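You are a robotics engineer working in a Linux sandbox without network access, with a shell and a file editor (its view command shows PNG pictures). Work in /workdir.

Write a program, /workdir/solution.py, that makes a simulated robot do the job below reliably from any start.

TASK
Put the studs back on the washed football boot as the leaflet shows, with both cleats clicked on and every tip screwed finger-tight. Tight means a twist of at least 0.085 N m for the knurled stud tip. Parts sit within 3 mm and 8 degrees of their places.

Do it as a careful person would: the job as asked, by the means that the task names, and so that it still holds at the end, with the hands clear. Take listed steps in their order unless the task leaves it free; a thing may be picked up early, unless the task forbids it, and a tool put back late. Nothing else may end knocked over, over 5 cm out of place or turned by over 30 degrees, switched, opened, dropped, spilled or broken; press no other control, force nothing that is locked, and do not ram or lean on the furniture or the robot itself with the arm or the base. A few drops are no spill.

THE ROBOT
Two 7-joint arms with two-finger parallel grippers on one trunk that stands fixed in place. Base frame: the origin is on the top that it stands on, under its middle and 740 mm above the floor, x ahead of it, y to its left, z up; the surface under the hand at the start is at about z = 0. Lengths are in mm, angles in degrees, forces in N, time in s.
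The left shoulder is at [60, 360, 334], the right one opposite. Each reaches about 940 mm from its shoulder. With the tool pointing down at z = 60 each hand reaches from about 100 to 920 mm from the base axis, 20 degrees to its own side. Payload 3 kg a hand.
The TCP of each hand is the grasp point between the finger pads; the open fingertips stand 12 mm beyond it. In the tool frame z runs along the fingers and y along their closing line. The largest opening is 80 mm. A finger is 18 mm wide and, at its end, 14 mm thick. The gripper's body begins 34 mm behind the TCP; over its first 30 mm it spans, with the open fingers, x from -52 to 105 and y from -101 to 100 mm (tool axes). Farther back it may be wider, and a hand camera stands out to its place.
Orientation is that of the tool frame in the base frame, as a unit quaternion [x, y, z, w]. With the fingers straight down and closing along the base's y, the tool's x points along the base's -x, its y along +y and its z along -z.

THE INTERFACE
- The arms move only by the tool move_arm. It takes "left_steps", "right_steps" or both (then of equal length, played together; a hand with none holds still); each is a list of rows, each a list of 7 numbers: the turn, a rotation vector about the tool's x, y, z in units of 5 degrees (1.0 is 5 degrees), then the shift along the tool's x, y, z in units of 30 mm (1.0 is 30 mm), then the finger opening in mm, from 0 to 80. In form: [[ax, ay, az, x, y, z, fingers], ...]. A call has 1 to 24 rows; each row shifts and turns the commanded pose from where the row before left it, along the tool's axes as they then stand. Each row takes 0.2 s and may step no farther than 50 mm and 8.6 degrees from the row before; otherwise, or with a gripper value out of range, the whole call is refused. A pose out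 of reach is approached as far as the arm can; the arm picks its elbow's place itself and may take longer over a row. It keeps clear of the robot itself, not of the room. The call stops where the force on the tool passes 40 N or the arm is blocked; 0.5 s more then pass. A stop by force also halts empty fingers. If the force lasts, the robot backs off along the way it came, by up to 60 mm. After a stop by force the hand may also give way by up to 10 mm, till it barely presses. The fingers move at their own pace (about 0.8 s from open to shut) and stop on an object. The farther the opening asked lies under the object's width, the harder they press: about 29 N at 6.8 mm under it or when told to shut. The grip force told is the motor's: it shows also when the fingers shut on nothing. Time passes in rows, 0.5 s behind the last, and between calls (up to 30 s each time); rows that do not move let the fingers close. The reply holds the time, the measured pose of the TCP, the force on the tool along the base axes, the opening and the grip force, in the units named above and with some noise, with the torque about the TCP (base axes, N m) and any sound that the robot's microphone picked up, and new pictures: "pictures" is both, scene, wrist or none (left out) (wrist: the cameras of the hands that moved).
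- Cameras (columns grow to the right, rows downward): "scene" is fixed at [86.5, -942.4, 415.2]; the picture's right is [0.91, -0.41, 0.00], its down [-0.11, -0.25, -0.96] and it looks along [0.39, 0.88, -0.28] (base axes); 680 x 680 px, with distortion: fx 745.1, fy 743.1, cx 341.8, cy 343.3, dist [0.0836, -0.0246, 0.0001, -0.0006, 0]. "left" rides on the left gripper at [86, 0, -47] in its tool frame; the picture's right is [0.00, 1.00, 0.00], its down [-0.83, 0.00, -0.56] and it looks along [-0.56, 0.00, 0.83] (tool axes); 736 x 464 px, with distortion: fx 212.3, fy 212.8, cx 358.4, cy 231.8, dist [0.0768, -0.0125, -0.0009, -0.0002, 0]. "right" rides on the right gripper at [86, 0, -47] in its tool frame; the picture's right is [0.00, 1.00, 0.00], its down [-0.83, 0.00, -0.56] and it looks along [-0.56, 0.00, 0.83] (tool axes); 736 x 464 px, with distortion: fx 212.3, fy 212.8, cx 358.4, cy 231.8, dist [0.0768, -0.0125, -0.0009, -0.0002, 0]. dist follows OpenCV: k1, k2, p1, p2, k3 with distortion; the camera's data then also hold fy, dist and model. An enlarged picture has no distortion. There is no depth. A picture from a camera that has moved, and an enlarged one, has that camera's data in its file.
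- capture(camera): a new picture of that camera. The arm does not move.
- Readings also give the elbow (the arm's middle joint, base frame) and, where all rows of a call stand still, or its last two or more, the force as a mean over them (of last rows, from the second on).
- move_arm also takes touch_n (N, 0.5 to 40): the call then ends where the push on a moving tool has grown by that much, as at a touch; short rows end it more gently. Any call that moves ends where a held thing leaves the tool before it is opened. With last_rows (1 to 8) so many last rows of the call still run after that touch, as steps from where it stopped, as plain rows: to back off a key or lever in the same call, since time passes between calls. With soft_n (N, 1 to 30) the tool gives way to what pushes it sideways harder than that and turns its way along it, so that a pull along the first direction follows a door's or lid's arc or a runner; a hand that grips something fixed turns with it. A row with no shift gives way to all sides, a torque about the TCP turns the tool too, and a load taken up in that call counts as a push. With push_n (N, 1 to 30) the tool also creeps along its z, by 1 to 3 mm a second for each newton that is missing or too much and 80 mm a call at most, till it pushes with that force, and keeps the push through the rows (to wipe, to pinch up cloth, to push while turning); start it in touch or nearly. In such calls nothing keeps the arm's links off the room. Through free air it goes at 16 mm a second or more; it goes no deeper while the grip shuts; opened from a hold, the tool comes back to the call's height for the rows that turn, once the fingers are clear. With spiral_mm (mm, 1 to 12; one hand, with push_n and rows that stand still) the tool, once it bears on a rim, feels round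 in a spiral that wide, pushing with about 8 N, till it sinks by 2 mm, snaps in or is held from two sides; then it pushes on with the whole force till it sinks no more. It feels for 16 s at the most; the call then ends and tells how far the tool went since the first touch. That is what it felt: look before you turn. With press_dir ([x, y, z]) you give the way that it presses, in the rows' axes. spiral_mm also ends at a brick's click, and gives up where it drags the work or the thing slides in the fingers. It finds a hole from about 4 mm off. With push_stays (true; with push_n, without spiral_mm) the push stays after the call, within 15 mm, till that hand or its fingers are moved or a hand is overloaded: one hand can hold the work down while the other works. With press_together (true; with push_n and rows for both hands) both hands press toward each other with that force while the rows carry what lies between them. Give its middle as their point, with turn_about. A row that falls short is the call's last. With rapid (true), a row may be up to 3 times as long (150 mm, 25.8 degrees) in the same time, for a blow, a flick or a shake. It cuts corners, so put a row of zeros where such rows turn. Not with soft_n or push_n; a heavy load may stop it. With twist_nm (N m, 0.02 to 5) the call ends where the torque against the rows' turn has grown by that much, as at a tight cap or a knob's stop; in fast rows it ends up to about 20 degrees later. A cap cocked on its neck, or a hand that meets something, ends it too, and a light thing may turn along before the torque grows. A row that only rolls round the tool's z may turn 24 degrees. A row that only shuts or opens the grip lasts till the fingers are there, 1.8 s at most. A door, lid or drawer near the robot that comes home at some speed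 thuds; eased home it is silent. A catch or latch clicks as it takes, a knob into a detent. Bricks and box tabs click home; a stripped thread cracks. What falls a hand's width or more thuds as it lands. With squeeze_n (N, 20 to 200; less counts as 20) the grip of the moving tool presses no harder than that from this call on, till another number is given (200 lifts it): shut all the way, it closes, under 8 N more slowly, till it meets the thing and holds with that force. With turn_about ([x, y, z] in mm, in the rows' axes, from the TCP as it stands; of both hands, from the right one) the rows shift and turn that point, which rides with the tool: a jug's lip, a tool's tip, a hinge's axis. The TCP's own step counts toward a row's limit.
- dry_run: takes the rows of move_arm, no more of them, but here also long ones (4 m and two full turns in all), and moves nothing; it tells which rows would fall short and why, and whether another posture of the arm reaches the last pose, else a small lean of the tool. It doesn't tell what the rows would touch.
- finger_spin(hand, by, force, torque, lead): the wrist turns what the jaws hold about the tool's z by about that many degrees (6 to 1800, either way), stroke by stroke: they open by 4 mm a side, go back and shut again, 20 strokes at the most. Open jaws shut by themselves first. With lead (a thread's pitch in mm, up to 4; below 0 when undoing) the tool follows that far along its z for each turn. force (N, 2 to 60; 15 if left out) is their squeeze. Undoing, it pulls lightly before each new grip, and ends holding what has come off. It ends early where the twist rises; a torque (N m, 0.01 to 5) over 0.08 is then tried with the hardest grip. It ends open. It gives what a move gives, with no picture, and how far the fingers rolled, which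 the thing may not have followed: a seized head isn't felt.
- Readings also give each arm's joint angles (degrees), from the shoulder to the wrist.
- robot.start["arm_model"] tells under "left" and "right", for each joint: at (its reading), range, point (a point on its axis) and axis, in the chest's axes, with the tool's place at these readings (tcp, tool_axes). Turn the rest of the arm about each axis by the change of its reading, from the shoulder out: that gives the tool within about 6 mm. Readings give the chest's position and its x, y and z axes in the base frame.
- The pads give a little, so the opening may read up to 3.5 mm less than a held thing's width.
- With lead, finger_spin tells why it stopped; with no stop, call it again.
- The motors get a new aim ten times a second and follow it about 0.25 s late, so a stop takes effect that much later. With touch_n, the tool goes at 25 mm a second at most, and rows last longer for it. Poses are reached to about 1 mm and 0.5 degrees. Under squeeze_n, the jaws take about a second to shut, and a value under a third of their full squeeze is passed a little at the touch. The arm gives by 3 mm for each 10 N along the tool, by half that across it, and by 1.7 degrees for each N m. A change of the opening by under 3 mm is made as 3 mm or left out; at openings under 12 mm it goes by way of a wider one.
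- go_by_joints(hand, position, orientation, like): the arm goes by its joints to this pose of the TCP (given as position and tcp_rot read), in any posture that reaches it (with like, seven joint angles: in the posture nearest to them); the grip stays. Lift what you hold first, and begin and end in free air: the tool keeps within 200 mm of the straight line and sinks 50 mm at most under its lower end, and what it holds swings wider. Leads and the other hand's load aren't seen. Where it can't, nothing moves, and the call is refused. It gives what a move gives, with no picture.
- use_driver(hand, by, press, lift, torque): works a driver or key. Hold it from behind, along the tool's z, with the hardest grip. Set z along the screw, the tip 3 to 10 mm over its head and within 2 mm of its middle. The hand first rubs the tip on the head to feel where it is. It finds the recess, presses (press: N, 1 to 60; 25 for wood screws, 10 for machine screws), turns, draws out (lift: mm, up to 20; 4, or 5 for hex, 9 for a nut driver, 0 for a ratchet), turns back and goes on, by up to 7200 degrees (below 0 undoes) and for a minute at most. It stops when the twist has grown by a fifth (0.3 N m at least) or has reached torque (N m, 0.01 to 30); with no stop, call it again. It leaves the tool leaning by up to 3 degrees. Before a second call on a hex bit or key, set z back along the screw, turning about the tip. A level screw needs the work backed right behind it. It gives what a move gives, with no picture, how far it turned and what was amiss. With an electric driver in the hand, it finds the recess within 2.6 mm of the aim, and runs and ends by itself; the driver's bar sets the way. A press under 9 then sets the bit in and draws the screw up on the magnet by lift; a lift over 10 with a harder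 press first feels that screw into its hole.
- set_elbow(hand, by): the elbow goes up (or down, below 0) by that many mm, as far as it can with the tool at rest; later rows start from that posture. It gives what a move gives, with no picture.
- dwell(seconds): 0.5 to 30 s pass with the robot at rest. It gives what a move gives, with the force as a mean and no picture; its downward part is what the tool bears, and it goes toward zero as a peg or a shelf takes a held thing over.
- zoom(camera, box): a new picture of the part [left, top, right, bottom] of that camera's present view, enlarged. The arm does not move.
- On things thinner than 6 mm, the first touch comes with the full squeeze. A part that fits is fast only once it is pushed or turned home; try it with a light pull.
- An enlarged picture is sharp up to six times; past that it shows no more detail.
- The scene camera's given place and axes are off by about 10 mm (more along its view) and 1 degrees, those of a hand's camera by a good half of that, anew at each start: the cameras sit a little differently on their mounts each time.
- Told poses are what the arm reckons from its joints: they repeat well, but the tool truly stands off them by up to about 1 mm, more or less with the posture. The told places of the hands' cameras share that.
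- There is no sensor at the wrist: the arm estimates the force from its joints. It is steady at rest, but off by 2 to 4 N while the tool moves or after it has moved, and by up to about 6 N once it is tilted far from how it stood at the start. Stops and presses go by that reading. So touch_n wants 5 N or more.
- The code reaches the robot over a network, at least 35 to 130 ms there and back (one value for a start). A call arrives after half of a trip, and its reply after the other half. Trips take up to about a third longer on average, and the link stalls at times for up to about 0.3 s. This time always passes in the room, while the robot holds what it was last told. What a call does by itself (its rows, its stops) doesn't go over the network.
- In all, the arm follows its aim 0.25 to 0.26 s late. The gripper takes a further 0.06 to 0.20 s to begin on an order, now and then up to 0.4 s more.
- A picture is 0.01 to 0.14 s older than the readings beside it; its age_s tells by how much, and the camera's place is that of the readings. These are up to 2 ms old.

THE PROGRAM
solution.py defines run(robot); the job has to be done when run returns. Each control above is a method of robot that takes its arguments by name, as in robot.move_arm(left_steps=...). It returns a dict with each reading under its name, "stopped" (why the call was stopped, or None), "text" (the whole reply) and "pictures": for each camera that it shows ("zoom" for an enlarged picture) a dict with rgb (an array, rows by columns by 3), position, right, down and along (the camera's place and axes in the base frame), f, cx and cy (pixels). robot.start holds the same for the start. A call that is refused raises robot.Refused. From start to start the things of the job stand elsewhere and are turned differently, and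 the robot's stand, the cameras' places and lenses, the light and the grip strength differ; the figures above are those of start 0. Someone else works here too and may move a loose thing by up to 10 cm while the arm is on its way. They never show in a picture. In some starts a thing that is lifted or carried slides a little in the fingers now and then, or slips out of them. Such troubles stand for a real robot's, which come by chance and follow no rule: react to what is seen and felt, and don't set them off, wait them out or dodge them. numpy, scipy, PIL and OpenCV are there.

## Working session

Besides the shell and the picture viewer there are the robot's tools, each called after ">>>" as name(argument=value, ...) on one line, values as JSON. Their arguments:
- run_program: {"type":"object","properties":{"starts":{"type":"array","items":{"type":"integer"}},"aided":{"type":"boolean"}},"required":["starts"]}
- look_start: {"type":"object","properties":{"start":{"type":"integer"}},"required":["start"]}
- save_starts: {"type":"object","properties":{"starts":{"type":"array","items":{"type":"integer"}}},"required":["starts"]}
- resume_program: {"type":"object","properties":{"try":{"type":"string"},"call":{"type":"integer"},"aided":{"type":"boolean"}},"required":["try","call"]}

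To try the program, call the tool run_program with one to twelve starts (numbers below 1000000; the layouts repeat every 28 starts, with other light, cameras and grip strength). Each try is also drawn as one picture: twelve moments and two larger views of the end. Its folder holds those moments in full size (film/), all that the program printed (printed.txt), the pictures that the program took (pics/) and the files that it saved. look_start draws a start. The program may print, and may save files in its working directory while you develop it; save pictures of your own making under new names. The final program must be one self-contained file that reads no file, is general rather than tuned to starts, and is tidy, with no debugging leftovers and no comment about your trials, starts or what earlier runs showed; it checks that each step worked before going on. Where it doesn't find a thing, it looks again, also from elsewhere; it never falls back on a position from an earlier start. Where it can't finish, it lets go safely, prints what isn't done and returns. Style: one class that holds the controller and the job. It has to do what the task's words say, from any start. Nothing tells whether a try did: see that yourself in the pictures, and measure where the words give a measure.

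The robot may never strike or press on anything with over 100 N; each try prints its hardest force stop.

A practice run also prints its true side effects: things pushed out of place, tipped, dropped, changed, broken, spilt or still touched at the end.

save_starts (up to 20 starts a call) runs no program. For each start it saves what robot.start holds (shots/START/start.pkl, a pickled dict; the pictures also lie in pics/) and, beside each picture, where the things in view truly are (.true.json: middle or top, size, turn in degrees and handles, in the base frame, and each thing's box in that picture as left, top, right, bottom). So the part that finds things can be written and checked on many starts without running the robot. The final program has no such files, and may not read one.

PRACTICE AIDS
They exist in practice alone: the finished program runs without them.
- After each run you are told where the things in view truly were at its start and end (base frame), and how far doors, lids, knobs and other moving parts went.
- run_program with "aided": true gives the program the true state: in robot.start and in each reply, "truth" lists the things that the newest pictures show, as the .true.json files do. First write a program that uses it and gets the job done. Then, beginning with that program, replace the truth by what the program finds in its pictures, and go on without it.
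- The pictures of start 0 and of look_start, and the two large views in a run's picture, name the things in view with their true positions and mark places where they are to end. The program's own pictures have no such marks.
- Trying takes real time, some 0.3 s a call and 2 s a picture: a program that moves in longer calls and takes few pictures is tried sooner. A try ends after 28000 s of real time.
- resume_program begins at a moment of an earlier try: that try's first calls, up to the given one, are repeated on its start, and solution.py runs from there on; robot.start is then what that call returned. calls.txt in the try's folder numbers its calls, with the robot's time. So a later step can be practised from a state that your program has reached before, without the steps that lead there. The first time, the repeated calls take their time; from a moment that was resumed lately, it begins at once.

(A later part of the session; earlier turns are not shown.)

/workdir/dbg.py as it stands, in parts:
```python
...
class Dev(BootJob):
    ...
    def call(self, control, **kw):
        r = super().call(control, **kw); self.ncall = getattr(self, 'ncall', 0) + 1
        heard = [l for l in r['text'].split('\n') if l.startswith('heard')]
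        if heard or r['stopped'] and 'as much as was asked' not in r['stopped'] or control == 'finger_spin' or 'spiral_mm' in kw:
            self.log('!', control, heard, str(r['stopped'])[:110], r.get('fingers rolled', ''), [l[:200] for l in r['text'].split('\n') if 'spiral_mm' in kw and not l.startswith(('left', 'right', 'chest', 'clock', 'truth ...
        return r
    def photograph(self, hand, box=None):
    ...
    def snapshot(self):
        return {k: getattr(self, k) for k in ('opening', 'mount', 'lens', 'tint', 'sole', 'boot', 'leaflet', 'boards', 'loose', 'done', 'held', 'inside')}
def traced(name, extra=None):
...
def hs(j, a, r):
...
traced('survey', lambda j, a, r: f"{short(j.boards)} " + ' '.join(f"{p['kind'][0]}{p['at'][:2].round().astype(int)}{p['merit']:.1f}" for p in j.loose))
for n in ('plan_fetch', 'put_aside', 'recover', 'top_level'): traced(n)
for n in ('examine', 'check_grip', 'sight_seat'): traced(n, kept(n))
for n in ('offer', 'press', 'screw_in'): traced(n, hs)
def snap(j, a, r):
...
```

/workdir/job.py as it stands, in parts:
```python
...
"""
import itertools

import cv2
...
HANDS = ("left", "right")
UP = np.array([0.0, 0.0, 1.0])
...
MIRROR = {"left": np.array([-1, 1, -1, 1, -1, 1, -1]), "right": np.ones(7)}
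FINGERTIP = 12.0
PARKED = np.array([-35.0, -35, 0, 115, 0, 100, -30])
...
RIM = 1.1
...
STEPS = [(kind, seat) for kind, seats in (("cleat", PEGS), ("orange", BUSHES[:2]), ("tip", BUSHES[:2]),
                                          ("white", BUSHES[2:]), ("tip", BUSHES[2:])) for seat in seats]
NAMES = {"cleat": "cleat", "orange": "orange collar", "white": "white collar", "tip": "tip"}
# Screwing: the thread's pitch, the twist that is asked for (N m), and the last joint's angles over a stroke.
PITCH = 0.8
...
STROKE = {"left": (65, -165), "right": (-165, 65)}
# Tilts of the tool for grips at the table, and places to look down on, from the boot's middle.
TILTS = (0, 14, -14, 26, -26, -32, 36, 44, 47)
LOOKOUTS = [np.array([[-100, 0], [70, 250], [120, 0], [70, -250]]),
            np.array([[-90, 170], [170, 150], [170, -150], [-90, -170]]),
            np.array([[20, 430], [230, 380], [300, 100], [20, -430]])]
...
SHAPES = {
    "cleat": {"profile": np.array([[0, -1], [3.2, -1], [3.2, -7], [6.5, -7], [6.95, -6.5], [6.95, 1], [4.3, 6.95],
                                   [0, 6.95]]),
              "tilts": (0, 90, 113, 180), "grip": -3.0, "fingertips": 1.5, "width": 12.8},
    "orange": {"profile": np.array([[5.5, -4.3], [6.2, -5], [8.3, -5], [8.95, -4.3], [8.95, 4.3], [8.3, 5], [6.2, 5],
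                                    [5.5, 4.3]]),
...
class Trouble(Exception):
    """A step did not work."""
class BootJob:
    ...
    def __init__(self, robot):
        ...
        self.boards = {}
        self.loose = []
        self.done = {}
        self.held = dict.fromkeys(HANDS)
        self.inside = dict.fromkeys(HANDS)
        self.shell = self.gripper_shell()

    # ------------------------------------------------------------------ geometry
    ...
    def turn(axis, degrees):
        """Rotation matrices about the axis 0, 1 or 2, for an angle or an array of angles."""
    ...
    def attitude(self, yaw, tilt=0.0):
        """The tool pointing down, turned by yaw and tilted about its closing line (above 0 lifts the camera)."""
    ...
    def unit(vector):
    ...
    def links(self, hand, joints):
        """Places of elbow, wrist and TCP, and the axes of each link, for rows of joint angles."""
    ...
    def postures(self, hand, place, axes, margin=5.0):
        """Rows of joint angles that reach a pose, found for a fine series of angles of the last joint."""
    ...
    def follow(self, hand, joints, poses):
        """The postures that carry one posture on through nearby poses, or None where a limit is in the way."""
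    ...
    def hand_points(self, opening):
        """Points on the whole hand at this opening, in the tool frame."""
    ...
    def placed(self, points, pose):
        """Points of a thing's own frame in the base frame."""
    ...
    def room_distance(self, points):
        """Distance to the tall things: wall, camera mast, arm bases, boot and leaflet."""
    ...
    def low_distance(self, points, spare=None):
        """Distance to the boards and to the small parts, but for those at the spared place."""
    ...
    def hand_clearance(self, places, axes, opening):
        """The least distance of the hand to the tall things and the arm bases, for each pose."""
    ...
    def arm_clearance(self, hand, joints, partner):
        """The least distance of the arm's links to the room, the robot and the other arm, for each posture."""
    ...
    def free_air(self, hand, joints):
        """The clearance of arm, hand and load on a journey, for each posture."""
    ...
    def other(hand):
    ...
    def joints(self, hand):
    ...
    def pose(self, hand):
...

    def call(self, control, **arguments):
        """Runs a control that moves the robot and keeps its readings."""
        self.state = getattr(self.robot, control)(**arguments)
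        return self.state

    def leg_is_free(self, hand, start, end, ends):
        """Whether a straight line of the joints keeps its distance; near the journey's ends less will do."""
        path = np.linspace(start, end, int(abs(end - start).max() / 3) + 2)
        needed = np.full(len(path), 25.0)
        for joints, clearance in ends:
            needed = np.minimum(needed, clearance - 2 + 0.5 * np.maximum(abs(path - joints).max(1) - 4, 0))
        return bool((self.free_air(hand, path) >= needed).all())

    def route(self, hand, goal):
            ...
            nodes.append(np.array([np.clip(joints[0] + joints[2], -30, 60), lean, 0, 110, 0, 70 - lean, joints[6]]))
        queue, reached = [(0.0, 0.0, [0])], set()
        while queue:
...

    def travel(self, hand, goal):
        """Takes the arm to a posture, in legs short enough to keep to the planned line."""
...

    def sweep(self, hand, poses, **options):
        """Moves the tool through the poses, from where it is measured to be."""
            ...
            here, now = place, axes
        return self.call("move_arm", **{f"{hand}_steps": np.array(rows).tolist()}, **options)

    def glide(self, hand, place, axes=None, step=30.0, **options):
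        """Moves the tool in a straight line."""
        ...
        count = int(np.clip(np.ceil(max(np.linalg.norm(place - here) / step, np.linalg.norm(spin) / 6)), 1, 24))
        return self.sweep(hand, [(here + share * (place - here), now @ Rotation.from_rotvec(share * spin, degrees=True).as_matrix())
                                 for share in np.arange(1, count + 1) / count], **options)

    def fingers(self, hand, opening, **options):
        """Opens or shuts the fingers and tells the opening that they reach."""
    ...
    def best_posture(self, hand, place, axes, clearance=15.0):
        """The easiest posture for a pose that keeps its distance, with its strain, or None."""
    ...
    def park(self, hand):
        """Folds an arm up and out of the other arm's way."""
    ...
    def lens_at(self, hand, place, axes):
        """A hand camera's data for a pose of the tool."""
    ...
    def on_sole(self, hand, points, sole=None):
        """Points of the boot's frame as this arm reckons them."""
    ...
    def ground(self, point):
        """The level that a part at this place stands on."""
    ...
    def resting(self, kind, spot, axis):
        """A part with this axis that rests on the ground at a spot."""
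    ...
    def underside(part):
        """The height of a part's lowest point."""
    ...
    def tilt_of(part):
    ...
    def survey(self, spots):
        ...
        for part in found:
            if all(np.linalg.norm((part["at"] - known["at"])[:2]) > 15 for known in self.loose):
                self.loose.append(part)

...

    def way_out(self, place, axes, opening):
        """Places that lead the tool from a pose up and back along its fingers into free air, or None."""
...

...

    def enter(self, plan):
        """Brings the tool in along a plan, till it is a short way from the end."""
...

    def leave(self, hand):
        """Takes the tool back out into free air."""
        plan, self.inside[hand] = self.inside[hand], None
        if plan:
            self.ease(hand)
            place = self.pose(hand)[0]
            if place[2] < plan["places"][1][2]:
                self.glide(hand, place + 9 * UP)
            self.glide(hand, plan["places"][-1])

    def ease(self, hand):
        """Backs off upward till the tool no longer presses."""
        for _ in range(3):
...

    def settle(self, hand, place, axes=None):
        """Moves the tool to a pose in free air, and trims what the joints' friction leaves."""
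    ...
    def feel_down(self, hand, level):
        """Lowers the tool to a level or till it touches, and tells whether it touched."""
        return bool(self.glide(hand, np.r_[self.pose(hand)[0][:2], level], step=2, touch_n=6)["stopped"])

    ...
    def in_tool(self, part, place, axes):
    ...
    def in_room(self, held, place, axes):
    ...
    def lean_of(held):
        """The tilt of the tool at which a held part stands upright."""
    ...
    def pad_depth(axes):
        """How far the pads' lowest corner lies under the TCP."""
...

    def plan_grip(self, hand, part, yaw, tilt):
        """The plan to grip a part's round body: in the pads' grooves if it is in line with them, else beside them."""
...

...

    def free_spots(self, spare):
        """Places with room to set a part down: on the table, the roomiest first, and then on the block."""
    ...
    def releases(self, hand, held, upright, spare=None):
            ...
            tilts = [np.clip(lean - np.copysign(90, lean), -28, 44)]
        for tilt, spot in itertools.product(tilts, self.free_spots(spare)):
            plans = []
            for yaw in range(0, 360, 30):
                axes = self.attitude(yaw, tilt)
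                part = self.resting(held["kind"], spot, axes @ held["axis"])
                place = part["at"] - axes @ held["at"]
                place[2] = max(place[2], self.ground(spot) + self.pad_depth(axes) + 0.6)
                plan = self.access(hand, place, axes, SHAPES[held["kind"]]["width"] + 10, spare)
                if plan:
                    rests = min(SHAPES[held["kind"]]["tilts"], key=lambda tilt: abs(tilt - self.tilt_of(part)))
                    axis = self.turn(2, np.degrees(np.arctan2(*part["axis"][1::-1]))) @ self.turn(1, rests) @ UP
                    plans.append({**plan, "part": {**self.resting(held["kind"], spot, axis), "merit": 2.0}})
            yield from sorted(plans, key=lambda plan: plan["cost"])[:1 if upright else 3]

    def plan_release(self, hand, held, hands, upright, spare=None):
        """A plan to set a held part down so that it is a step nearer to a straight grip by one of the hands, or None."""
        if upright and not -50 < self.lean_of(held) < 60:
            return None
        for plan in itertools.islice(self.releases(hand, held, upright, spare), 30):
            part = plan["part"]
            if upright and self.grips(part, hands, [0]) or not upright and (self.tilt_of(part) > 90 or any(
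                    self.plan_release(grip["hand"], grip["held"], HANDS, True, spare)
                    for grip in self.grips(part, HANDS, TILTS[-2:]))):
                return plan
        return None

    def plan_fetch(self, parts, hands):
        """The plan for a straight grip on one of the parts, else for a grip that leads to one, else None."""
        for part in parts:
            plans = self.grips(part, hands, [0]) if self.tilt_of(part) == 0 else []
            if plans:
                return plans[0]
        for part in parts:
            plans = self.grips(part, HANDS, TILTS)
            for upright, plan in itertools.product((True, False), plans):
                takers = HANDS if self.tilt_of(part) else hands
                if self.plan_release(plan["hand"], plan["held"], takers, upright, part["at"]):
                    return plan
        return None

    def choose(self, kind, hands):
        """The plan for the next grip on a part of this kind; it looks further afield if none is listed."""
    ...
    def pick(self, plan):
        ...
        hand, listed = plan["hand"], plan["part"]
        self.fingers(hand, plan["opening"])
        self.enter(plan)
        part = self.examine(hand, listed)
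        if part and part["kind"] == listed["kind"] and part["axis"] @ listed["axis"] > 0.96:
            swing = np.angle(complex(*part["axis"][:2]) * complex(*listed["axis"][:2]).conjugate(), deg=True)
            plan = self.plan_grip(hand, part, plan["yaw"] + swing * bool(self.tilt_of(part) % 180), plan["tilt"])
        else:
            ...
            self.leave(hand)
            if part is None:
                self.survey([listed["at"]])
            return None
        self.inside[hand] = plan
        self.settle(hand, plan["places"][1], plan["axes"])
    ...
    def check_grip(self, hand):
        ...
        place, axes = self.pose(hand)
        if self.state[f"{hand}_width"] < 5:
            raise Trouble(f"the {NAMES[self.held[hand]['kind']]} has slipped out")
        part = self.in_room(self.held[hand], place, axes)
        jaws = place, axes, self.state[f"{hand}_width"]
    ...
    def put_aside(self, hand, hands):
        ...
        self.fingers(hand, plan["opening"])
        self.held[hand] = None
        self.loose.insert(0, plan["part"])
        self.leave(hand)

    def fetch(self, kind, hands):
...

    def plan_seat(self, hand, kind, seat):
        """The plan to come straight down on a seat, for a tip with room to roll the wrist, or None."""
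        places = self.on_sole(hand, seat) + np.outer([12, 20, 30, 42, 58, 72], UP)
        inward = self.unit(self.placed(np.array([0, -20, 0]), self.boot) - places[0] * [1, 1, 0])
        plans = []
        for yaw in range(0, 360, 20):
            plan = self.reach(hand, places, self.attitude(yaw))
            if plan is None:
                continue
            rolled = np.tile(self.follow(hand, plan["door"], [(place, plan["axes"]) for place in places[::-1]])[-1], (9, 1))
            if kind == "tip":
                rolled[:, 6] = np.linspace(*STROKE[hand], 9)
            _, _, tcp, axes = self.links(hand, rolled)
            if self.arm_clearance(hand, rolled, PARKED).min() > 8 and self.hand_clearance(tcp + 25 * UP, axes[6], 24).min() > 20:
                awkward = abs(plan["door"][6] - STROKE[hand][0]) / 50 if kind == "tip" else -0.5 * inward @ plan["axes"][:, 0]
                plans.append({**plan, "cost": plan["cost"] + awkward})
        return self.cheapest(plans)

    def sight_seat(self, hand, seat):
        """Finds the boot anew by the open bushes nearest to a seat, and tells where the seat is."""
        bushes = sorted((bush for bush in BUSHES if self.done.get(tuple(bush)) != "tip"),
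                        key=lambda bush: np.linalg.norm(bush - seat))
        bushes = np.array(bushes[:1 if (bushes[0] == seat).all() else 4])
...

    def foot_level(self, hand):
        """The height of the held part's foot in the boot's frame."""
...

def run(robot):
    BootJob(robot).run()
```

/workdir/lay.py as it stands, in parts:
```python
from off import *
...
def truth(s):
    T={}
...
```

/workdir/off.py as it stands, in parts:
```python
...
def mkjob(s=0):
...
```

```bash
cd /workdir && cp job.py v/job_ctx5a.py
python - <<'E'
s=open('job.py').read()
def rep(a,b,n=1):
    global s
    assert s.count(a)==n,(a,s.count(a))
    s=s.replace(a,b)
def between(a,b,new):
    global s
    i=s.index(a); k=s.index(b,i); s=s[:i]+new+s[k:]

between('# Screwing: the thread','# Tilts of the tool','''# How far the top of each part stands over its seat's top when it is home.
TOPS = {"cleat": 10.0, "orange": 4.1, "white": 4.1, "tip": 14.5}
# Screwing: the thread's pitch, and the twists (N m) that are asked for, the second if the fingers slip at the first.
PITCH = 0.8
TWISTS = (0.105, 0.09)
''')
rep('''        self.loose = []
        self.done = {}
''','''        self.loose = []
        self.blanks = []
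        self.lost = []
        self.done = {}
        self.snapped = False
''')
between('    def call(self, control','    def leg_is_free','''    def call(self, control, **arguments):
        """Runs a control that moves the robot, keeps its readings, and notices a snap or a part that slips out."""
        self.state = getattr(self.robot, control)(**arguments)
        self.snapped |= any(line.startswith("heard") and ("snap" in line or "click" in line)
                            for line in self.state["text"].splitlines())
        for hand, held in self.held.items():
            if held and self.state[f"{hand}_width"] < 6:
                self.held[hand] = None
                self.lost.append(self.pose(hand)[0])
                raise Trouble(f"the {NAMES[held['kind']]} slipped out of the fingers")
        return self.state

''')
between('        queue, reached = [(0.0','    def travel','''        dice = np.random.default_rng(0)
        for spread in (0, 15, 30, 45):
            drawn = np.array(nodes)[dice.integers(len(nodes), size=3 * spread)] + dice.normal(0, spread, (3 * spread, 7))
            drawn = np.clip(drawn, *(self.limits[hand] + [12, -12]).T)
            nodes += list(drawn[self.free_air(hand, drawn) > 25][:spread]) if spread else []
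            chain = self.shortest_chain(hand, nodes, ends)
            if chain:
                return chain
        raise Trouble(f"there is no free way for the {hand} arm")

    def shortest_chain(self, hand, nodes, ends):
        """The postures on the shortest free way from the first node to the second, or None."""
        queue, reached = [(0.0, 0.0, [0])], set()
        while queue:
            _, length, chain = heapq.heappop(queue)
            if chain[-1] in reached or chain[1:] and not self.leg_is_free(hand, nodes[chain[-2]], nodes[chain[-1]], ends):
                continue
            if chain[-1] == 1:
                return [nodes[k] for k in chain[1:]]
            reached.add(chain[-1])
            for k in set(range(len(nodes))) - reached:
                further = length + 20 + np.linalg.norm(nodes[k] - nodes[chain[-1]])
                heapq.heappush(queue, (further + np.linalg.norm(nodes[1] - nodes[k]), further, chain + [k]))
        return None

''')
rep('import itertools\n','import heapq\nimport itertools\n')
rep('''        return bool((self.free_air(hand, path) >= needed).all())''','''        return all((self.free_air(hand, path[part]) >= needed[part]).all() for part in (np.s_[1::6], np.s_[:]))''')
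rep('''        return self.call("move_arm", **{f"{hand}_steps": np.array(rows).tolist()}, **options)
''','''        if self.call("move_arm", **{f"{hand}_steps": np.array(rows).tolist()}, **options)["stopped"] and not options:
            raise Trouble(f"the {hand} hand met something")
''')
rep('''        return self.sweep(hand, [(here + share * (place - here), now @ Rotation.from_rotvec(share * spin, degrees=True).as_matrix())
                                 for share in np.arange(1, count + 1) / count], **options)''','''        self.sweep(hand, [(here + share * (place - here), now @ Rotation.from_rotvec(share * spin, degrees=True).as_matrix())
                          for share in np.arange(1, count + 1) / count], **options)''')
rep('''            if all(np.linalg.norm((part["at"] - known["at"])[:2]) > 15 for known in self.loose):''','''            others = self.loose + self.blanks * int(part["merit"] < 1.35)
            if all(np.linalg.norm((part["at"] - other["at"])[:2]) > 15 for other in others):''')

between('    def way_out(','    def enter(','''    def way_in(self, place, axes, opening, spare):
        """The way, from the inside out, between a pose near the table and free air, with its cost, or None."""
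        places = np.array([place] + [place + 8 * UP - back * axes[:, 2] for back in range(0, 200, 14)])
        points = self.hand_points(opening) @ axes.T + places[:3, None]
        low = min(points[0, :len(self.shell), 2].min() - 1, self.low_distance(points, spare).min() + 1)
        if low < 1.4 or self.hand_clearance(places[:1], axes[None], opening)[0] < 3:
            return None
        gaps = self.hand_clearance(places, np.tile(axes, (len(places), 1, 1)), opening)
        count = 5 + np.argmax(gaps[4:] > 28)
        if gaps[count - 1] <= 28 or gaps[:count].min() < 3:
            return None
        return {"places": places[:count], "axes": axes, "opening": opening, "cost": 12 / gaps[:count].min() + 2 / low}

    def reach(self, hand, way):
        """The plan for an arm to come in along a way, or None."""
        posture = way and self.best_posture(hand, way["places"][0], way["axes"], clearance=8)
        chain = posture and self.follow(hand, posture[0], [(place, way["axes"]) for place in way["places"][1:]])
        if chain is None or self.arm_clearance(hand, chain, PARKED).min() < 8:
            return None
        return {**way, "hand": hand, "inmost": chain[0], "door": chain[-1], "cost": way["cost"] + posture[1]}

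    def best_plan(self, hand, ways):
        """The cheapest plan along any of the ways, or None."""
        best = None
        for way in sorted(filter(None, ways), key=lambda way: way["cost"]):
            if best and best["cost"] < way["cost"] + 0.3:
                break
            best = min(filter(None, (best, self.reach(hand, way))), key=lambda plan: plan["cost"], default=None)
        return best

''')
between('    def leave(','    def ease(','''    def leave(self, hand):
        """Takes the tool back out into free air."""
        plan = self.inside[hand]
        if plan:
            self.ease(hand)
            place = self.pose(hand)[0]
            if place[2] < plan["places"][1][2]:
                self.glide(hand, place + 9 * UP)
            self.glide(hand, plan["places"][-1])
            self.inside[hand] = None

''')
rep('''        """Lowers the tool to a level or till it touches, and tells whether it touched."""
        return bool(self.glide(hand, np.r_[self.pose(hand)[0][:2], level], step=2, touch_n=6)["stopped"])''','''        """Lowers the tool to a level or till it touches."""
        self.glide(hand, np.r_[self.pose(hand)[0][:2], level], step=2, touch_n=6)''')

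between('    def plan_grip(','    def free_spots(','''    def grip_way(self, part, yaw, tilt):
        """The way to grip a part's round body: in the pads' grooves if it is in line with them, else beside them."""
        shape, axes = SHAPES[part["kind"]], self.attitude(yaw, tilt)
        straight = tilt == 0 and self.tilt_of(part) == 0
        aside = -2.5 if self.tilt_of(part) == 90 else -5.5 * np.sign(tilt)
        place = part["at"] + shape["grip"] * part["axis"] - aside * axes[:, 0]
        level = self.underside(part) + (shape["fingertips"] if straight else 1.2) + self.pad_depth(axes)
        place = place - max((place[2] - level) / axes[2, 2], 0 if straight else 8.5) * axes[:, 2]
        way = self.way_in(place, axes, shape["width"] + 9, part["at"])
        if way is None:
            return None
        sight = np.linspace(part["at"], self.lens_at("left", way["places"][4], axes)["position"], 30)[1:]
        hidden = min(self.room_distance(sight).min(), self.low_distance(sight[1:], part["at"]).min()) < 6
        return {**way, "part": part, "yaw": yaw, "tilt": tilt, "straight": straight,
                "held": self.in_tool(part, place, axes), "cost": way["cost"] + 6 * hidden}

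    def grips(self, part, hands, tilts):
        """Plans to grip a part; those that hold it most nearly upright, and then the cheapest, come first."""
        if self.tilt_of(part) % 180:
            heading = np.degrees(np.arctan2(*part["axis"][1::-1]))
            groups = [([yaw], tilt) for yaw in (heading, heading + 180) for tilt in tilts]
        else:
            groups = [(range(0, 360, 12), tilt) for tilt in tilts]
        groups.sort(key=lambda group: abs(self.lean_of({"axis": part["axis"] @ self.attitude(group[0][0], group[1])})))
        cramped = []
        for yaws, tilt in groups:
            ways = [self.grip_way(part, yaw, tilt) for yaw in yaws]
            plans = sorted(filter(None, (self.best_plan(hand, ways) for hand in hands)), key=lambda plan: plan["cost"])
            yield from (plan for plan in plans if plan["cost"] < 4)
            cramped += [plan for plan in plans if plan["cost"] >= 4]
        yield from sorted(cramped, key=lambda plan: plan["cost"])

''')
between('        for tilt, spot in itertools.product(tilts, self.free_spots','    def choose(','''        for tilt, spot in itertools.product(tilts, self.free_spots(spare)):
            ways = []
            for yaw in range(0, 360, 30):
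                axes = self.attitude(yaw, tilt)
                part = self.resting(held["kind"], spot, axes @ held["axis"])
                place = part["at"] - axes @ held["at"]
                place[2] = max(place[2], self.ground(spot) + self.pad_depth(axes) + 0.6)
                way = self.way_in(place, axes, SHAPES[held["kind"]]["width"] + 9, spare)
                rests = min(SHAPES[held["kind"]]["tilts"], key=lambda tilt: abs(tilt - self.tilt_of(part)))
                axis = self.turn(2, np.degrees(np.arctan2(*part["axis"][1::-1]))) @ self.turn(1, rests) @ UP
                ways.append(way and {**way, "part": {**self.resting(held["kind"], spot, axis), "merit": 2.0}})
            yield from filter(None, (self.best_plan(hand, group) for group in ([ways] if upright else np.c_[ways])))

    def plan_release(self, hand, held, hands, upright, spare=None):
        """A plan to set a held part down so that it is a step nearer to a straight grip by one of the hands, or None."""
        if upright and not -50 < self.lean_of(held) < 60:
            return None
        for plan in itertools.islice(self.releases(hand, held, upright, spare), 40):
            part = plan["part"]
            if upright and any(self.grips(part, hands, [0])) or not upright and (self.tilt_of(part) > 90 or any(
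                    self.plan_release(grip["hand"], grip["held"], HANDS, True, spare)
                    for grip in self.grips(part, HANDS, TILTS[-2:]))):
                return plan
        return None

    def plan_fetch(self, parts, hands):
        """The plan for a straight grip on one of the parts, else for a grip that leads to one, else None."""
        for part in parts:
            for plan in self.grips(part, hands, [0]) if self.tilt_of(part) == 0 else ():
                if plan["cost"] < 4:
                    return plan
        for part, upright in itertools.product(parts, (True, False)):
            takers = HANDS if self.tilt_of(part) else hands
            for plan in self.grips(part, HANDS, TILTS):
                if self.plan_release(plan["hand"], plan["held"], takers, upright, part["at"]):
                    return plan
        return None

''')
rep('''            plan = self.plan_grip(hand, part, plan["yaw"] + swing * bool(self.tilt_of(part) % 180), plan["tilt"])''','''            plan = self.reach(hand, self.grip_way(part, plan["yaw"] + swing * bool(self.tilt_of(part) % 180), plan["tilt"]))''')
rep('''            if part is None:
                self.survey([listed["at"]])
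''','''            if part is None:
                self.blanks.append(listed)
                self.survey([listed["at"]])
''')
rep('''        if self.state[f"{hand}_width"] < 5:
            raise Trouble(f"the {NAMES[self.held[hand]['kind']]} has slipped out")
''','')
rep('''        self.fingers(hand, plan["opening"])
        self.held[hand] = None
        self.loose.insert(0, plan["part"])
''','''        self.held[hand] = None
        self.fingers(hand, plan["opening"])
        self.loose.insert(0, plan["part"])
''')

between('    def plan_seat(','    def sight_seat(','''    def plan_seat(self, hand, kind, seat):
        """The plan to come straight down on a seat with room to roll the wrist, for a tip by a long stroke, or None."""
        places = self.on_sole(hand, seat) + np.outer([12, 20, 30, 42, 58, 72], UP)
        inward = self.unit(self.placed(np.array([0, -20, 0]), self.boot) - places[0] * [1, 1, 0])
        rolls = np.arange(-30, 241 if kind == "tip" else 31, 15)
        low, high = self.limits[hand][6]
        plans = []
        for yaw in range(0, 360, 20):
            plan = self.reach(hand, {"places": places, "axes": self.attitude(yaw), "cost": 0})
            if plan is None:
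                continue
            rolled = plan["inmost"] + np.outer(rolls, np.eye(7)[6] * MIRROR[hand])
            _, _, tcp, axes = self.links(hand, rolled)
            free = ((self.arm_clearance(hand, rolled, PARKED) > 5) & (self.hand_clearance(tcp + 25 * UP, axes[6], 24) > 15)
                    & (rolled[:, 6] > low + 15) & (rolled[:, 6] < high - 15))
            stroke = np.r_[-99, rolls][np.argmin(np.r_[free, False])]
            if stroke >= (105 if kind == "tip" else 30):
                awkward = (240 - stroke) / 40 if kind == "tip" else -0.5 * inward @ plan["axes"][:, 0]
                plans.append({**plan, "stroke": stroke - 15, "cost": plan["cost"] + awkward})
        return min(plans, key=lambda plan: plan["cost"], default=None)

''')
between('    def foot_level(','\n\ndef run(robot)','''    def sunk(self, hand, seat):
        """How far the held part's foot is under the top of its seat."""
        foot = self.underside(self.in_room(self.held[hand], *self.pose(hand))) - self.sole[hand][3]
        return seat[2] + RIM * (self.held[hand]["kind"] != "cleat") - foot

    def offer(self, hand, seat):
        """Lowers the held part onto its seat till it touches."""
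        plan, kind = self.inside[hand], self.held[hand]["kind"]
        held = self.check_grip(hand)
        sight = held["at"] - self.lens[hand]["position"]
        in_groove = held["at"] - sight * held["at"][0] / sight[0]
        if (held["fit"] < 0.35 or abs(held["at"][0]) > 3 or abs(self.lean_of(held)) > 7
                or abs(self.state[f"{hand}_width"] - SHAPES[kind]["width"]) > 0.9):
            raise Trouble(f"the {NAMES[kind]} has shifted in the fingers")
        self.held[hand] = {**held, "at": in_groove, "axis": -UP}
        place = self.sight_seat(hand, seat) - plan["axes"] @ in_groove
        place[2] = self.pose(hand)[0][2] + self.sunk(hand, seat)
        self.settle(hand, place + (6 if kind == "tip" else 4) * UP, plan["axes"])
        self.feel_down(hand, place[2] - 10)

    def press(self, hand, force, rolls=(0,) * 6):
        """Pushes along the tool with a steady force while it rolls by these steps."""
        rows = [[0, 0, roll / 5, 0, 0, 0, self.opening[hand]] for roll in rolls]
        self.call("move_arm", **{f"{hand}_steps": rows}, push_n=force)

    def wriggle(self, hand, seat, depth):
        """Twists the held part to and fro under a light push till it has slid so deep onto its seat."""
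        for _ in range(4):
            if self.sunk(hand, seat) < depth:
                self.press(hand, 8, (13, 13, -13, -13, -13, -13, 13, 13))
        if self.sunk(hand, seat) < depth:
            raise Trouble(f"the {NAMES[self.held[hand]['kind']]} does not go onto its seat")

    def let_go(self, hand):
        """Opens the fingers around a part on the sole."""
        self.ease(hand)
        held, self.held[hand] = self.held[hand], None
        self.fingers(hand, SHAPES[held["kind"]]["width"] + 7)

    def click_on(self, hand, seat):
        """Puts the held cleat on its peg and presses, harder each time, till it snaps."""
        self.snapped = False
        self.offer(hand, seat)
        self.wriggle(hand, seat, 1.8)
        for force in (10, 14, 18, 22, 26, 30, 30):
            if not self.snapped:
                self.press(hand, force)
        self.let_go(hand)
        return self.snapped

    def slip_on(self, hand, seat):
        """Slips the held collar over its bush."""
        self.offer(hand, seat)
        self.wriggle(hand, seat, 2.8)
        self.let_go(hand)
        return True

    def roll(self, hand, angle, lead=0.0):
        """Rolls the tool about its own axis while it follows a thread of this pitch."""
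        count = int(abs(angle) / 23) + 1
        row = [0, 0, angle / count / 5, 0, 0, lead * angle / count / 360 / 30, self.opening[hand]]
        self.call("move_arm", **{f"{hand}_steps": [row] * count})

    def screw_in(self, hand, seat):
        """Starts the held tip in its bush, runs it most of the way down in long strokes, and tightens it."""
        plan = self.inside[hand]
        self.offer(hand, seat)
        self.wriggle(hand, seat, -1.6)
        self.glide(hand, self.pose(hand)[0] - UP)
        strokes = int(np.ceil(900 / plan["stroke"]))
        for stroke in range(1, strokes + 1):
            self.roll(hand, 900 / strokes, PITCH)
            level = self.on_sole(hand, seat)[2] + RIM + 19.3 - PITCH * 2.5 * stroke / strokes
            place = np.r_[self.pose(hand)[0][:2], level]
            self.held[hand] = None
            self.fingers(hand, 19)
            self.roll(hand, -900 / strokes)
            self.settle(hand, place, plan["axes"])
            if stroke < strokes and abs(self.fingers(hand, 0) - SHAPES["tip"]["width"]) > 2:
                self.fingers(hand, 19)
                return False
        return self.tighten(hand)

    def tighten(self, hand):
        """Turns the tip between the fingers on till the wrist feels the twist, and tells whether it did."""
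        self.opening[hand] = 21.0
        for twist in (TWISTS[0], TWISTS[0], TWISTS[1]):
            reply = self.call("finger_spin", hand=hand, by=400, force=60, torque=twist, lead=PITCH)
            if "rose to the torque" in (reply["stopped"] or ""):
                return True
        return False

    def excess(self, hand, kind, seat):
        """Feels with shut fingertips how far the top of what is on a seat stands above where it should."""
        level = self.on_sole(hand, seat)[2] + TOPS[kind] + FINGERTIP
        self.glide(hand, np.r_[self.pose(hand)[0][:2], level + 9])
        self.fingers(hand, 0)
        self.feel_down(hand, level - 4)
        return self.pose(hand)[0][2] - level

    def mount_part(self, kind, seat):
        """Puts one part on its seat and checks that it is home."""
        hands = [hand for hand in self.sole if self.plan_seat(hand, kind, seat)]
        if not hands:
            raise Trouble(f"no hand reaches the seat of the {NAMES[kind]}")
        hand = self.fetch(kind, hands)
        self.enter(self.plan_seat(hand, kind, seat))
        fast = {"cleat": self.click_on, "tip": self.screw_in}.get(kind, self.slip_on)(hand, seat)
        excess = self.excess(hand, kind, seat)
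        self.leave(hand)
        if not fast or abs(excess) > 1.3:
            raise Trouble(f"the {NAMES[kind]} is not home")
        self.done[tuple(seat)] = kind

    def recover(self):
        """Gets both hands out and empty after a step that did not work, and looks for what fell."""
        for hand in HANDS:
            self.leave(hand)
            if self.held[hand]:
                self.put_aside(hand, HANDS)
        while self.lost:
            self.survey([self.lost.pop()])

    def persist(self, step, *arguments):
        """Does a step, and tries again from free air when it does not work."""
        for tries_left in range(5, -1, -1):
            try:
                self.recover()
                return step(*arguments)
            except (Trouble, self.robot.Refused) as trouble:
                if not tries_left:
                    raise Trouble(trouble) from None
                print(f"Trying again: {trouble}")

    def withdraw(self):
        """Takes both arms clear of the work."""
        for hand in HANDS:
            self.park(hand)

    def run(self):
        """Does the whole job and tells what is left undone."""
        steps = list(STEPS)
        try:
            for hand in HANDS:
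                self.persist(self.get_bearings, hand)
            self.persist(self.survey, self.boot[:2] + LOOKOUTS[0])
            while steps:
                self.persist(self.mount_part, *steps[0])
                steps.pop(0)
        except Trouble as trouble:
            print(f"Giving up: {trouble}")
        try:
            self.persist(self.withdraw)
        except Trouble as trouble:
            print(f"The arms stay where they are: {trouble}")
        print("Not fitted: " + ", ".join(NAMES[kind] for kind, _ in steps) if steps else "All studs are on the boot.")
''')
open('job.py','w').write(s)
d=open('dbg.py').read()
d=d.replace("'recover', 'top_level')","'excess')").replace("for n in ('offer', 'press', 'screw_in'): traced(n, hs)","for n in ('offer', 'wriggle', 'click_on', 'screw_in'): traced(n, lambda j, a, r: hs(j, a, r) + (f' sunk{j.sunk(*a[:2]):.1f}' if j.held[a[0]] else ''))")
d=d.replace("r.get('fingers rolled', ''), [l[:200] for l in r['text'].split('\\n') if 'spiral_mm' in kw and not l.startswith(('left', 'right', 'chest', 'clock', 'truth'))])","*([r.get('fingers rolled'), r.get('strokes'), j7, r[kw['hand'] + '_joint angles'][6]] if control == 'finger_spin' else []))")
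d=d.replace("        r = super().call(control, **kw);","        j7 = self.joints(kw['hand'])[6] if 'hand' in kw else 0\n        r = super().call(control, **kw);")
d=d.replace("'done', 'held', 'inside')}","'done', 'held', 'inside', 'blanks', 'lost')}")
open('dbg.py','w').write(d)
E
cat > mock.py <<'E'
import sys,os
os.environ['OMP_NUM_THREADS']=os.environ['OPENBLAS_NUM_THREADS']='1'
from off import *
from lay import KIND
DB=L('db.pkl')
class Mock(BootJob):
    def __init__(s,n,verbose=False):
        r=R(); r.start=L(f'shots/{n}/start.pkl'); super().__init__(r); d=DB[n]; s.verbose=verbose
        s.state=dict(r.start); s.boot=d['boot'].copy(); s.leaflet=d['leaflet']; s.boards=dict(d['boards']); s.sole={h:np.r_[s.boot,0] for h in HANDS}
        s.world=[]; s.notes=[]; s.picks=0; s.legs=0
        for t in d['parts']:
            tilt=min((0,51,90,135,180),key=lambda a:abs(a-t['tilt'])); h=HEAD.get((n,tilt),t['yaw'])
            p=s.resting(KIND(t['name']),np.array(t['centre']),s.turn(2,h)@s.turn(1,tilt)@UP)
            if n==14 and t['centre'][2]==18: p['at'][2]=18
            s.world.append({**p,'merit':1.5})
        s.survey([]); s.grip=dict.fromkeys(HANDS)
        for h in HANDS: s.setq(h,PARKED)
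    def setq(s,h,q):
        _,_,tcp,axes=s.links(h,q); s.state.update({f'{h}_joint angles':q.copy(),f'{h}_position':tcp[0],f'{h}_tcp_rot':Rotation.from_matrix(axes[6][0]).as_quat()})
    def get_bearings(s,h): pass
    def survey(s,spots):
        s.loose=[{**s.resting(p['kind'],p['at'],UP),'merit':1.5} if p['at'][2]!=18 else dict(p) for p in s.world]
    def call(s,control,**kw):
        s.state['stopped']=None; s.state['text']=''
        if control=='go_by_joints': s.setq(kw['hand'],np.array(kw['like'])); s.legs+=1
        elif control=='finger_spin': s.state['stopped']='rose to the torque'
        elif control=='move_arm':
            h=[h for h in HANDS if f'{h}_steps' in kw][0]; p,a=s.pose(h); poses=[]
            for row in kw[f'{h}_steps']:
                p=p+a@row[3:6]*30; a=a@Rotation.from_rotvec(np.array(row[:3])*5,degrees=True).as_matrix(); poses.append((p,a))
            if all(not any(r[:2]) and not any(r[3:5]) and r[2] for r in kw[f'{h}_steps']):
                q=s.joints(h); q[6]+=MIRROR[h][6]*5*sum(r[2] for r in kw[f'{h}_steps']); s.setq(h,q)
            else:
                c=s.follow(h,s.joints(h),poses)
                if c is None:
                    o=s.postures(h,p,a,0)
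                    if not len(o): raise RuntimeError('unreachable')
                    q=o[np.linalg.norm(o-s.joints(h),axis=1).argmin()]
                    if abs(q-s.joints(h)).max()>45: s.notes.append(f'jump{abs(q-s.joints(h)).max():.0f}')
                    s.setq(h,q)
                else: s.setq(h,c[-1])
            if row[6]==0 and s.grip[h] is None:
                near=[w for w in s.world if np.linalg.norm(w['at']-p)<16]
                if near: s.world=[w for w in s.world if w is not near[0]]; s.grip[h]=s.in_tool(near[0],p,a); s.picks+=1
            if row[6]>0 and s.grip[h] is not None:
                w=s.in_room(s.grip[h],p,a); s.grip[h]=None
                if w['at'][2]<100:
                    rests=min(SHAPES[w['kind']]['tilts'],key=lambda t:abs(t-s.tilt_of(w)))
                    s.world.append(s.resting(w['kind'],w['at'],s.turn(2,np.degrees(np.arctan2(*w['axis'][1::-1])))@s.turn(1,rests)@UP))
            s.state[f'{h}_width']=row[6] or (SHAPES[s.grip[h]['kind']]['width'] if s.grip[h] else 12.6)
        return s.state
    def examine(s,h,part):
        s.loose=[k for k in s.loose if k is not part]
        w=[w for w in s.world if np.linalg.norm(w['at']-part['at'])<12]
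        if w: s.loose.append({**w[0],'merit':2.}); return s.loose[-1]
    def check_grip(s,h): s.held[h]={**s.grip[h],'fit':.6}; return s.held[h]
    def sight_seat(s,h,seat): return s.on_sole(h,seat)
    def wriggle(s,*a): pass
    def press(s,*a): s.snapped=True
    def excess(s,*a): return 0
    def pick(s,plan):
        p=plan['part']
        if not plan['straight'] or plan['cost']>4: s.notes.append(f"{p['kind'][0]}{p['at'][:2].round().astype(int)}/{s.tilt_of(p)}:{plan['hand'][0]}{plan['tilt']}c{plan['cost']:.0f}")
        return super().pick(plan)
    def choose(s,kind,hands):
        plan=s.plan_fetch([p for p in s.loose if p['kind']==kind],hands)
        if not plan: raise RuntimeError(f'NOPLAN {kind} {hands} '+' '.join(f"{p['at'][:2].round()}/{s.tilt_of(p)}" for p in s.loose if p['kind']==kind))
        return plan
    def screw_in(s,h,seat):
        if s.inside[h]['stroke']<200: s.notes.append(f"stroke{s.inside[h]['stroke']}")
        return super().screw_in(h,seat)
HEAD={}
def test(n):
    j=Mock(n); t=time.process_time(); bad=[]
    for kind,seat in STEPS:
        try: j.mount_part(kind,seat)
        except (Trouble,RuntimeError) as e:
            bad.append(f'{kind}{seat[:2]}: {e}')
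            for h in HANDS: j.held[h]=j.grip[h]=j.inside[h]=None; j.setq(h,PARKED)
    return f"{n} cpu{time.process_time()-t:.0f} picks{j.picks} "+' '.join(j.notes)+(' BAD '+' | '.join(bad) if bad else '')
if __name__=='__main__':
    from multiprocessing import Pool
    with Pool(2) as p:
        for r in p.imap(test,[int(a) for a in sys.argv[1:]] or range(28)): print(r,flush=True)
E
time python mock.py 3 6 10 22
```

```text
3 cpu27 picks17 o[191 258]/0:r14c1 w[234 114]/0:r14c2 t[ 211 -179]/0:l-14c2 t[ 323 -412]/0:l14c0 BAD tip[ 29. -50.]: NOPLAN tip ['left', 'right'] [ 265. -282.]/0
6 cpu34 picks16 c[213 -45]/0:r-32c2 t[ 184 -468]/0:r-32c3 t[ 329 -241]/0:r-26c1 t[ 359 -443]/0:r14c0 BAD white[-29. -50.]: no hand reaches the seat of the white collar | tip[-28.  -5.]: no hand reaches the seat of the tip | tip[-29. -50.]: no hand reaches the seat of the tip
10 cpu68 picks20 c[251 513]/0:l26c1 o[295 537]/0:l14c1 o[295 487]/0:l14c2 w[296 437]/0:r14c3 w[296 387]/0:r14c2 w[345 487]/0:l14c1 t[315  -4]/0:l-26c8 BAD tip[28. -5.]: NOPLAN tip ['left', 'right'] [369.  76.]/0 [231. 213.]/0 [219.  84.]/0 | tip[-29. -50.]: NOPLAN tip ['left', 'right'] [369.  76.]/0 [231. 213.]/0 [219.  84.]/0 | tip[ 29. -50.]: NOPLAN tip ['left', 'right'] [369.  76.]/0 [231. 213.]/0 [219.  84.]/0
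22 cpu18 picks13  BAD tip[ 29. -50.]: NOPLAN tip ['left', 'right'] [ 263. -184.]/0
real	1m35.983s
user	2m26.829s
sys	0m0.908s
```

```bash
cd /workdir && cat > t20.py <<'E'
from off import *
for s in (8,11,20,24):
    j,d=load22(s)
    for t,p in d['close']:
        if t['tilt']%180:
            j.zoom=lambda *a:p
            r=j.examine(p['hand'],j.resting('tip',np.array(t['centre']),UP))
            print(s,t['centre'],t['yaw'],t['tilt'],r and (j.tilt_of(r),round(np.degrees(np.arctan2(*r['axis'][1::-1])))))
DB=L('db.pkl')
for s in (5,26): print(s,[(t['centre'],t['yaw']) for t in DB[s]['parts'] if t['tilt']])
j=mkjob(0); print(j.limits, len(j.shell), len(j.hand_points(20)))
E
python t20.py; python - <<'E'
import cv2,glob,numpy as np
ims=[cv2.imread(f'/workdir/shots/{s}/pics/000_scene.png') for s in (0,3,8,11,13,14,17,19,22,27,4,15)]
ims=[cv2.resize(i,(380,380)) for i in ims]
cv2.imwrite('/workdir/v/a.png',np.vstack([np.hstack(ims[i:i+4]) for i in (0,4,8)]))
E
```

```text
8 [189.0, -134.0, 7.0] -83.0 90 (90, -172)
8 [189.0, -134.0, 7.0] -83.0 90 (90, -172)
20 [411.0, -225.0, 7.0] 4.0 90 (90, -87)
20 [411.0, -225.0, 7.0] 4.0 90 (90, -87)
20 [330.0, -326.0, 9.0] -103.0 135 (135, 65)
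20 [330.0, -326.0, 9.0] -103.0 135 (135, 64)
24 [384.0, 48.0, 7.0] -95.0 90 (90, 176)
24 [384.0, 48.0, 7.0] -95.0 90 (90, 176)
5 [([307.0, -51.0, 7.0], -97.0)]
26 [([166.0, 190.0, 7.0], 167.0)]
{'left': array([[-164.,  164.],
       [ -99.,   99.],
       [-164.,  164.],
       [   6.,  174.],
       [-164.,  164.],
       [ -33.,  179.],
       [-209.,  119.]]), 'right': array([[-164.,  164.],
       [ -99.,   99.],
       [-164.,  164.],
       [   6.,  174.],
       [-164.,  164.],
       [ -33.,  179.],
       [-209.,  119.]])} 465 537
```

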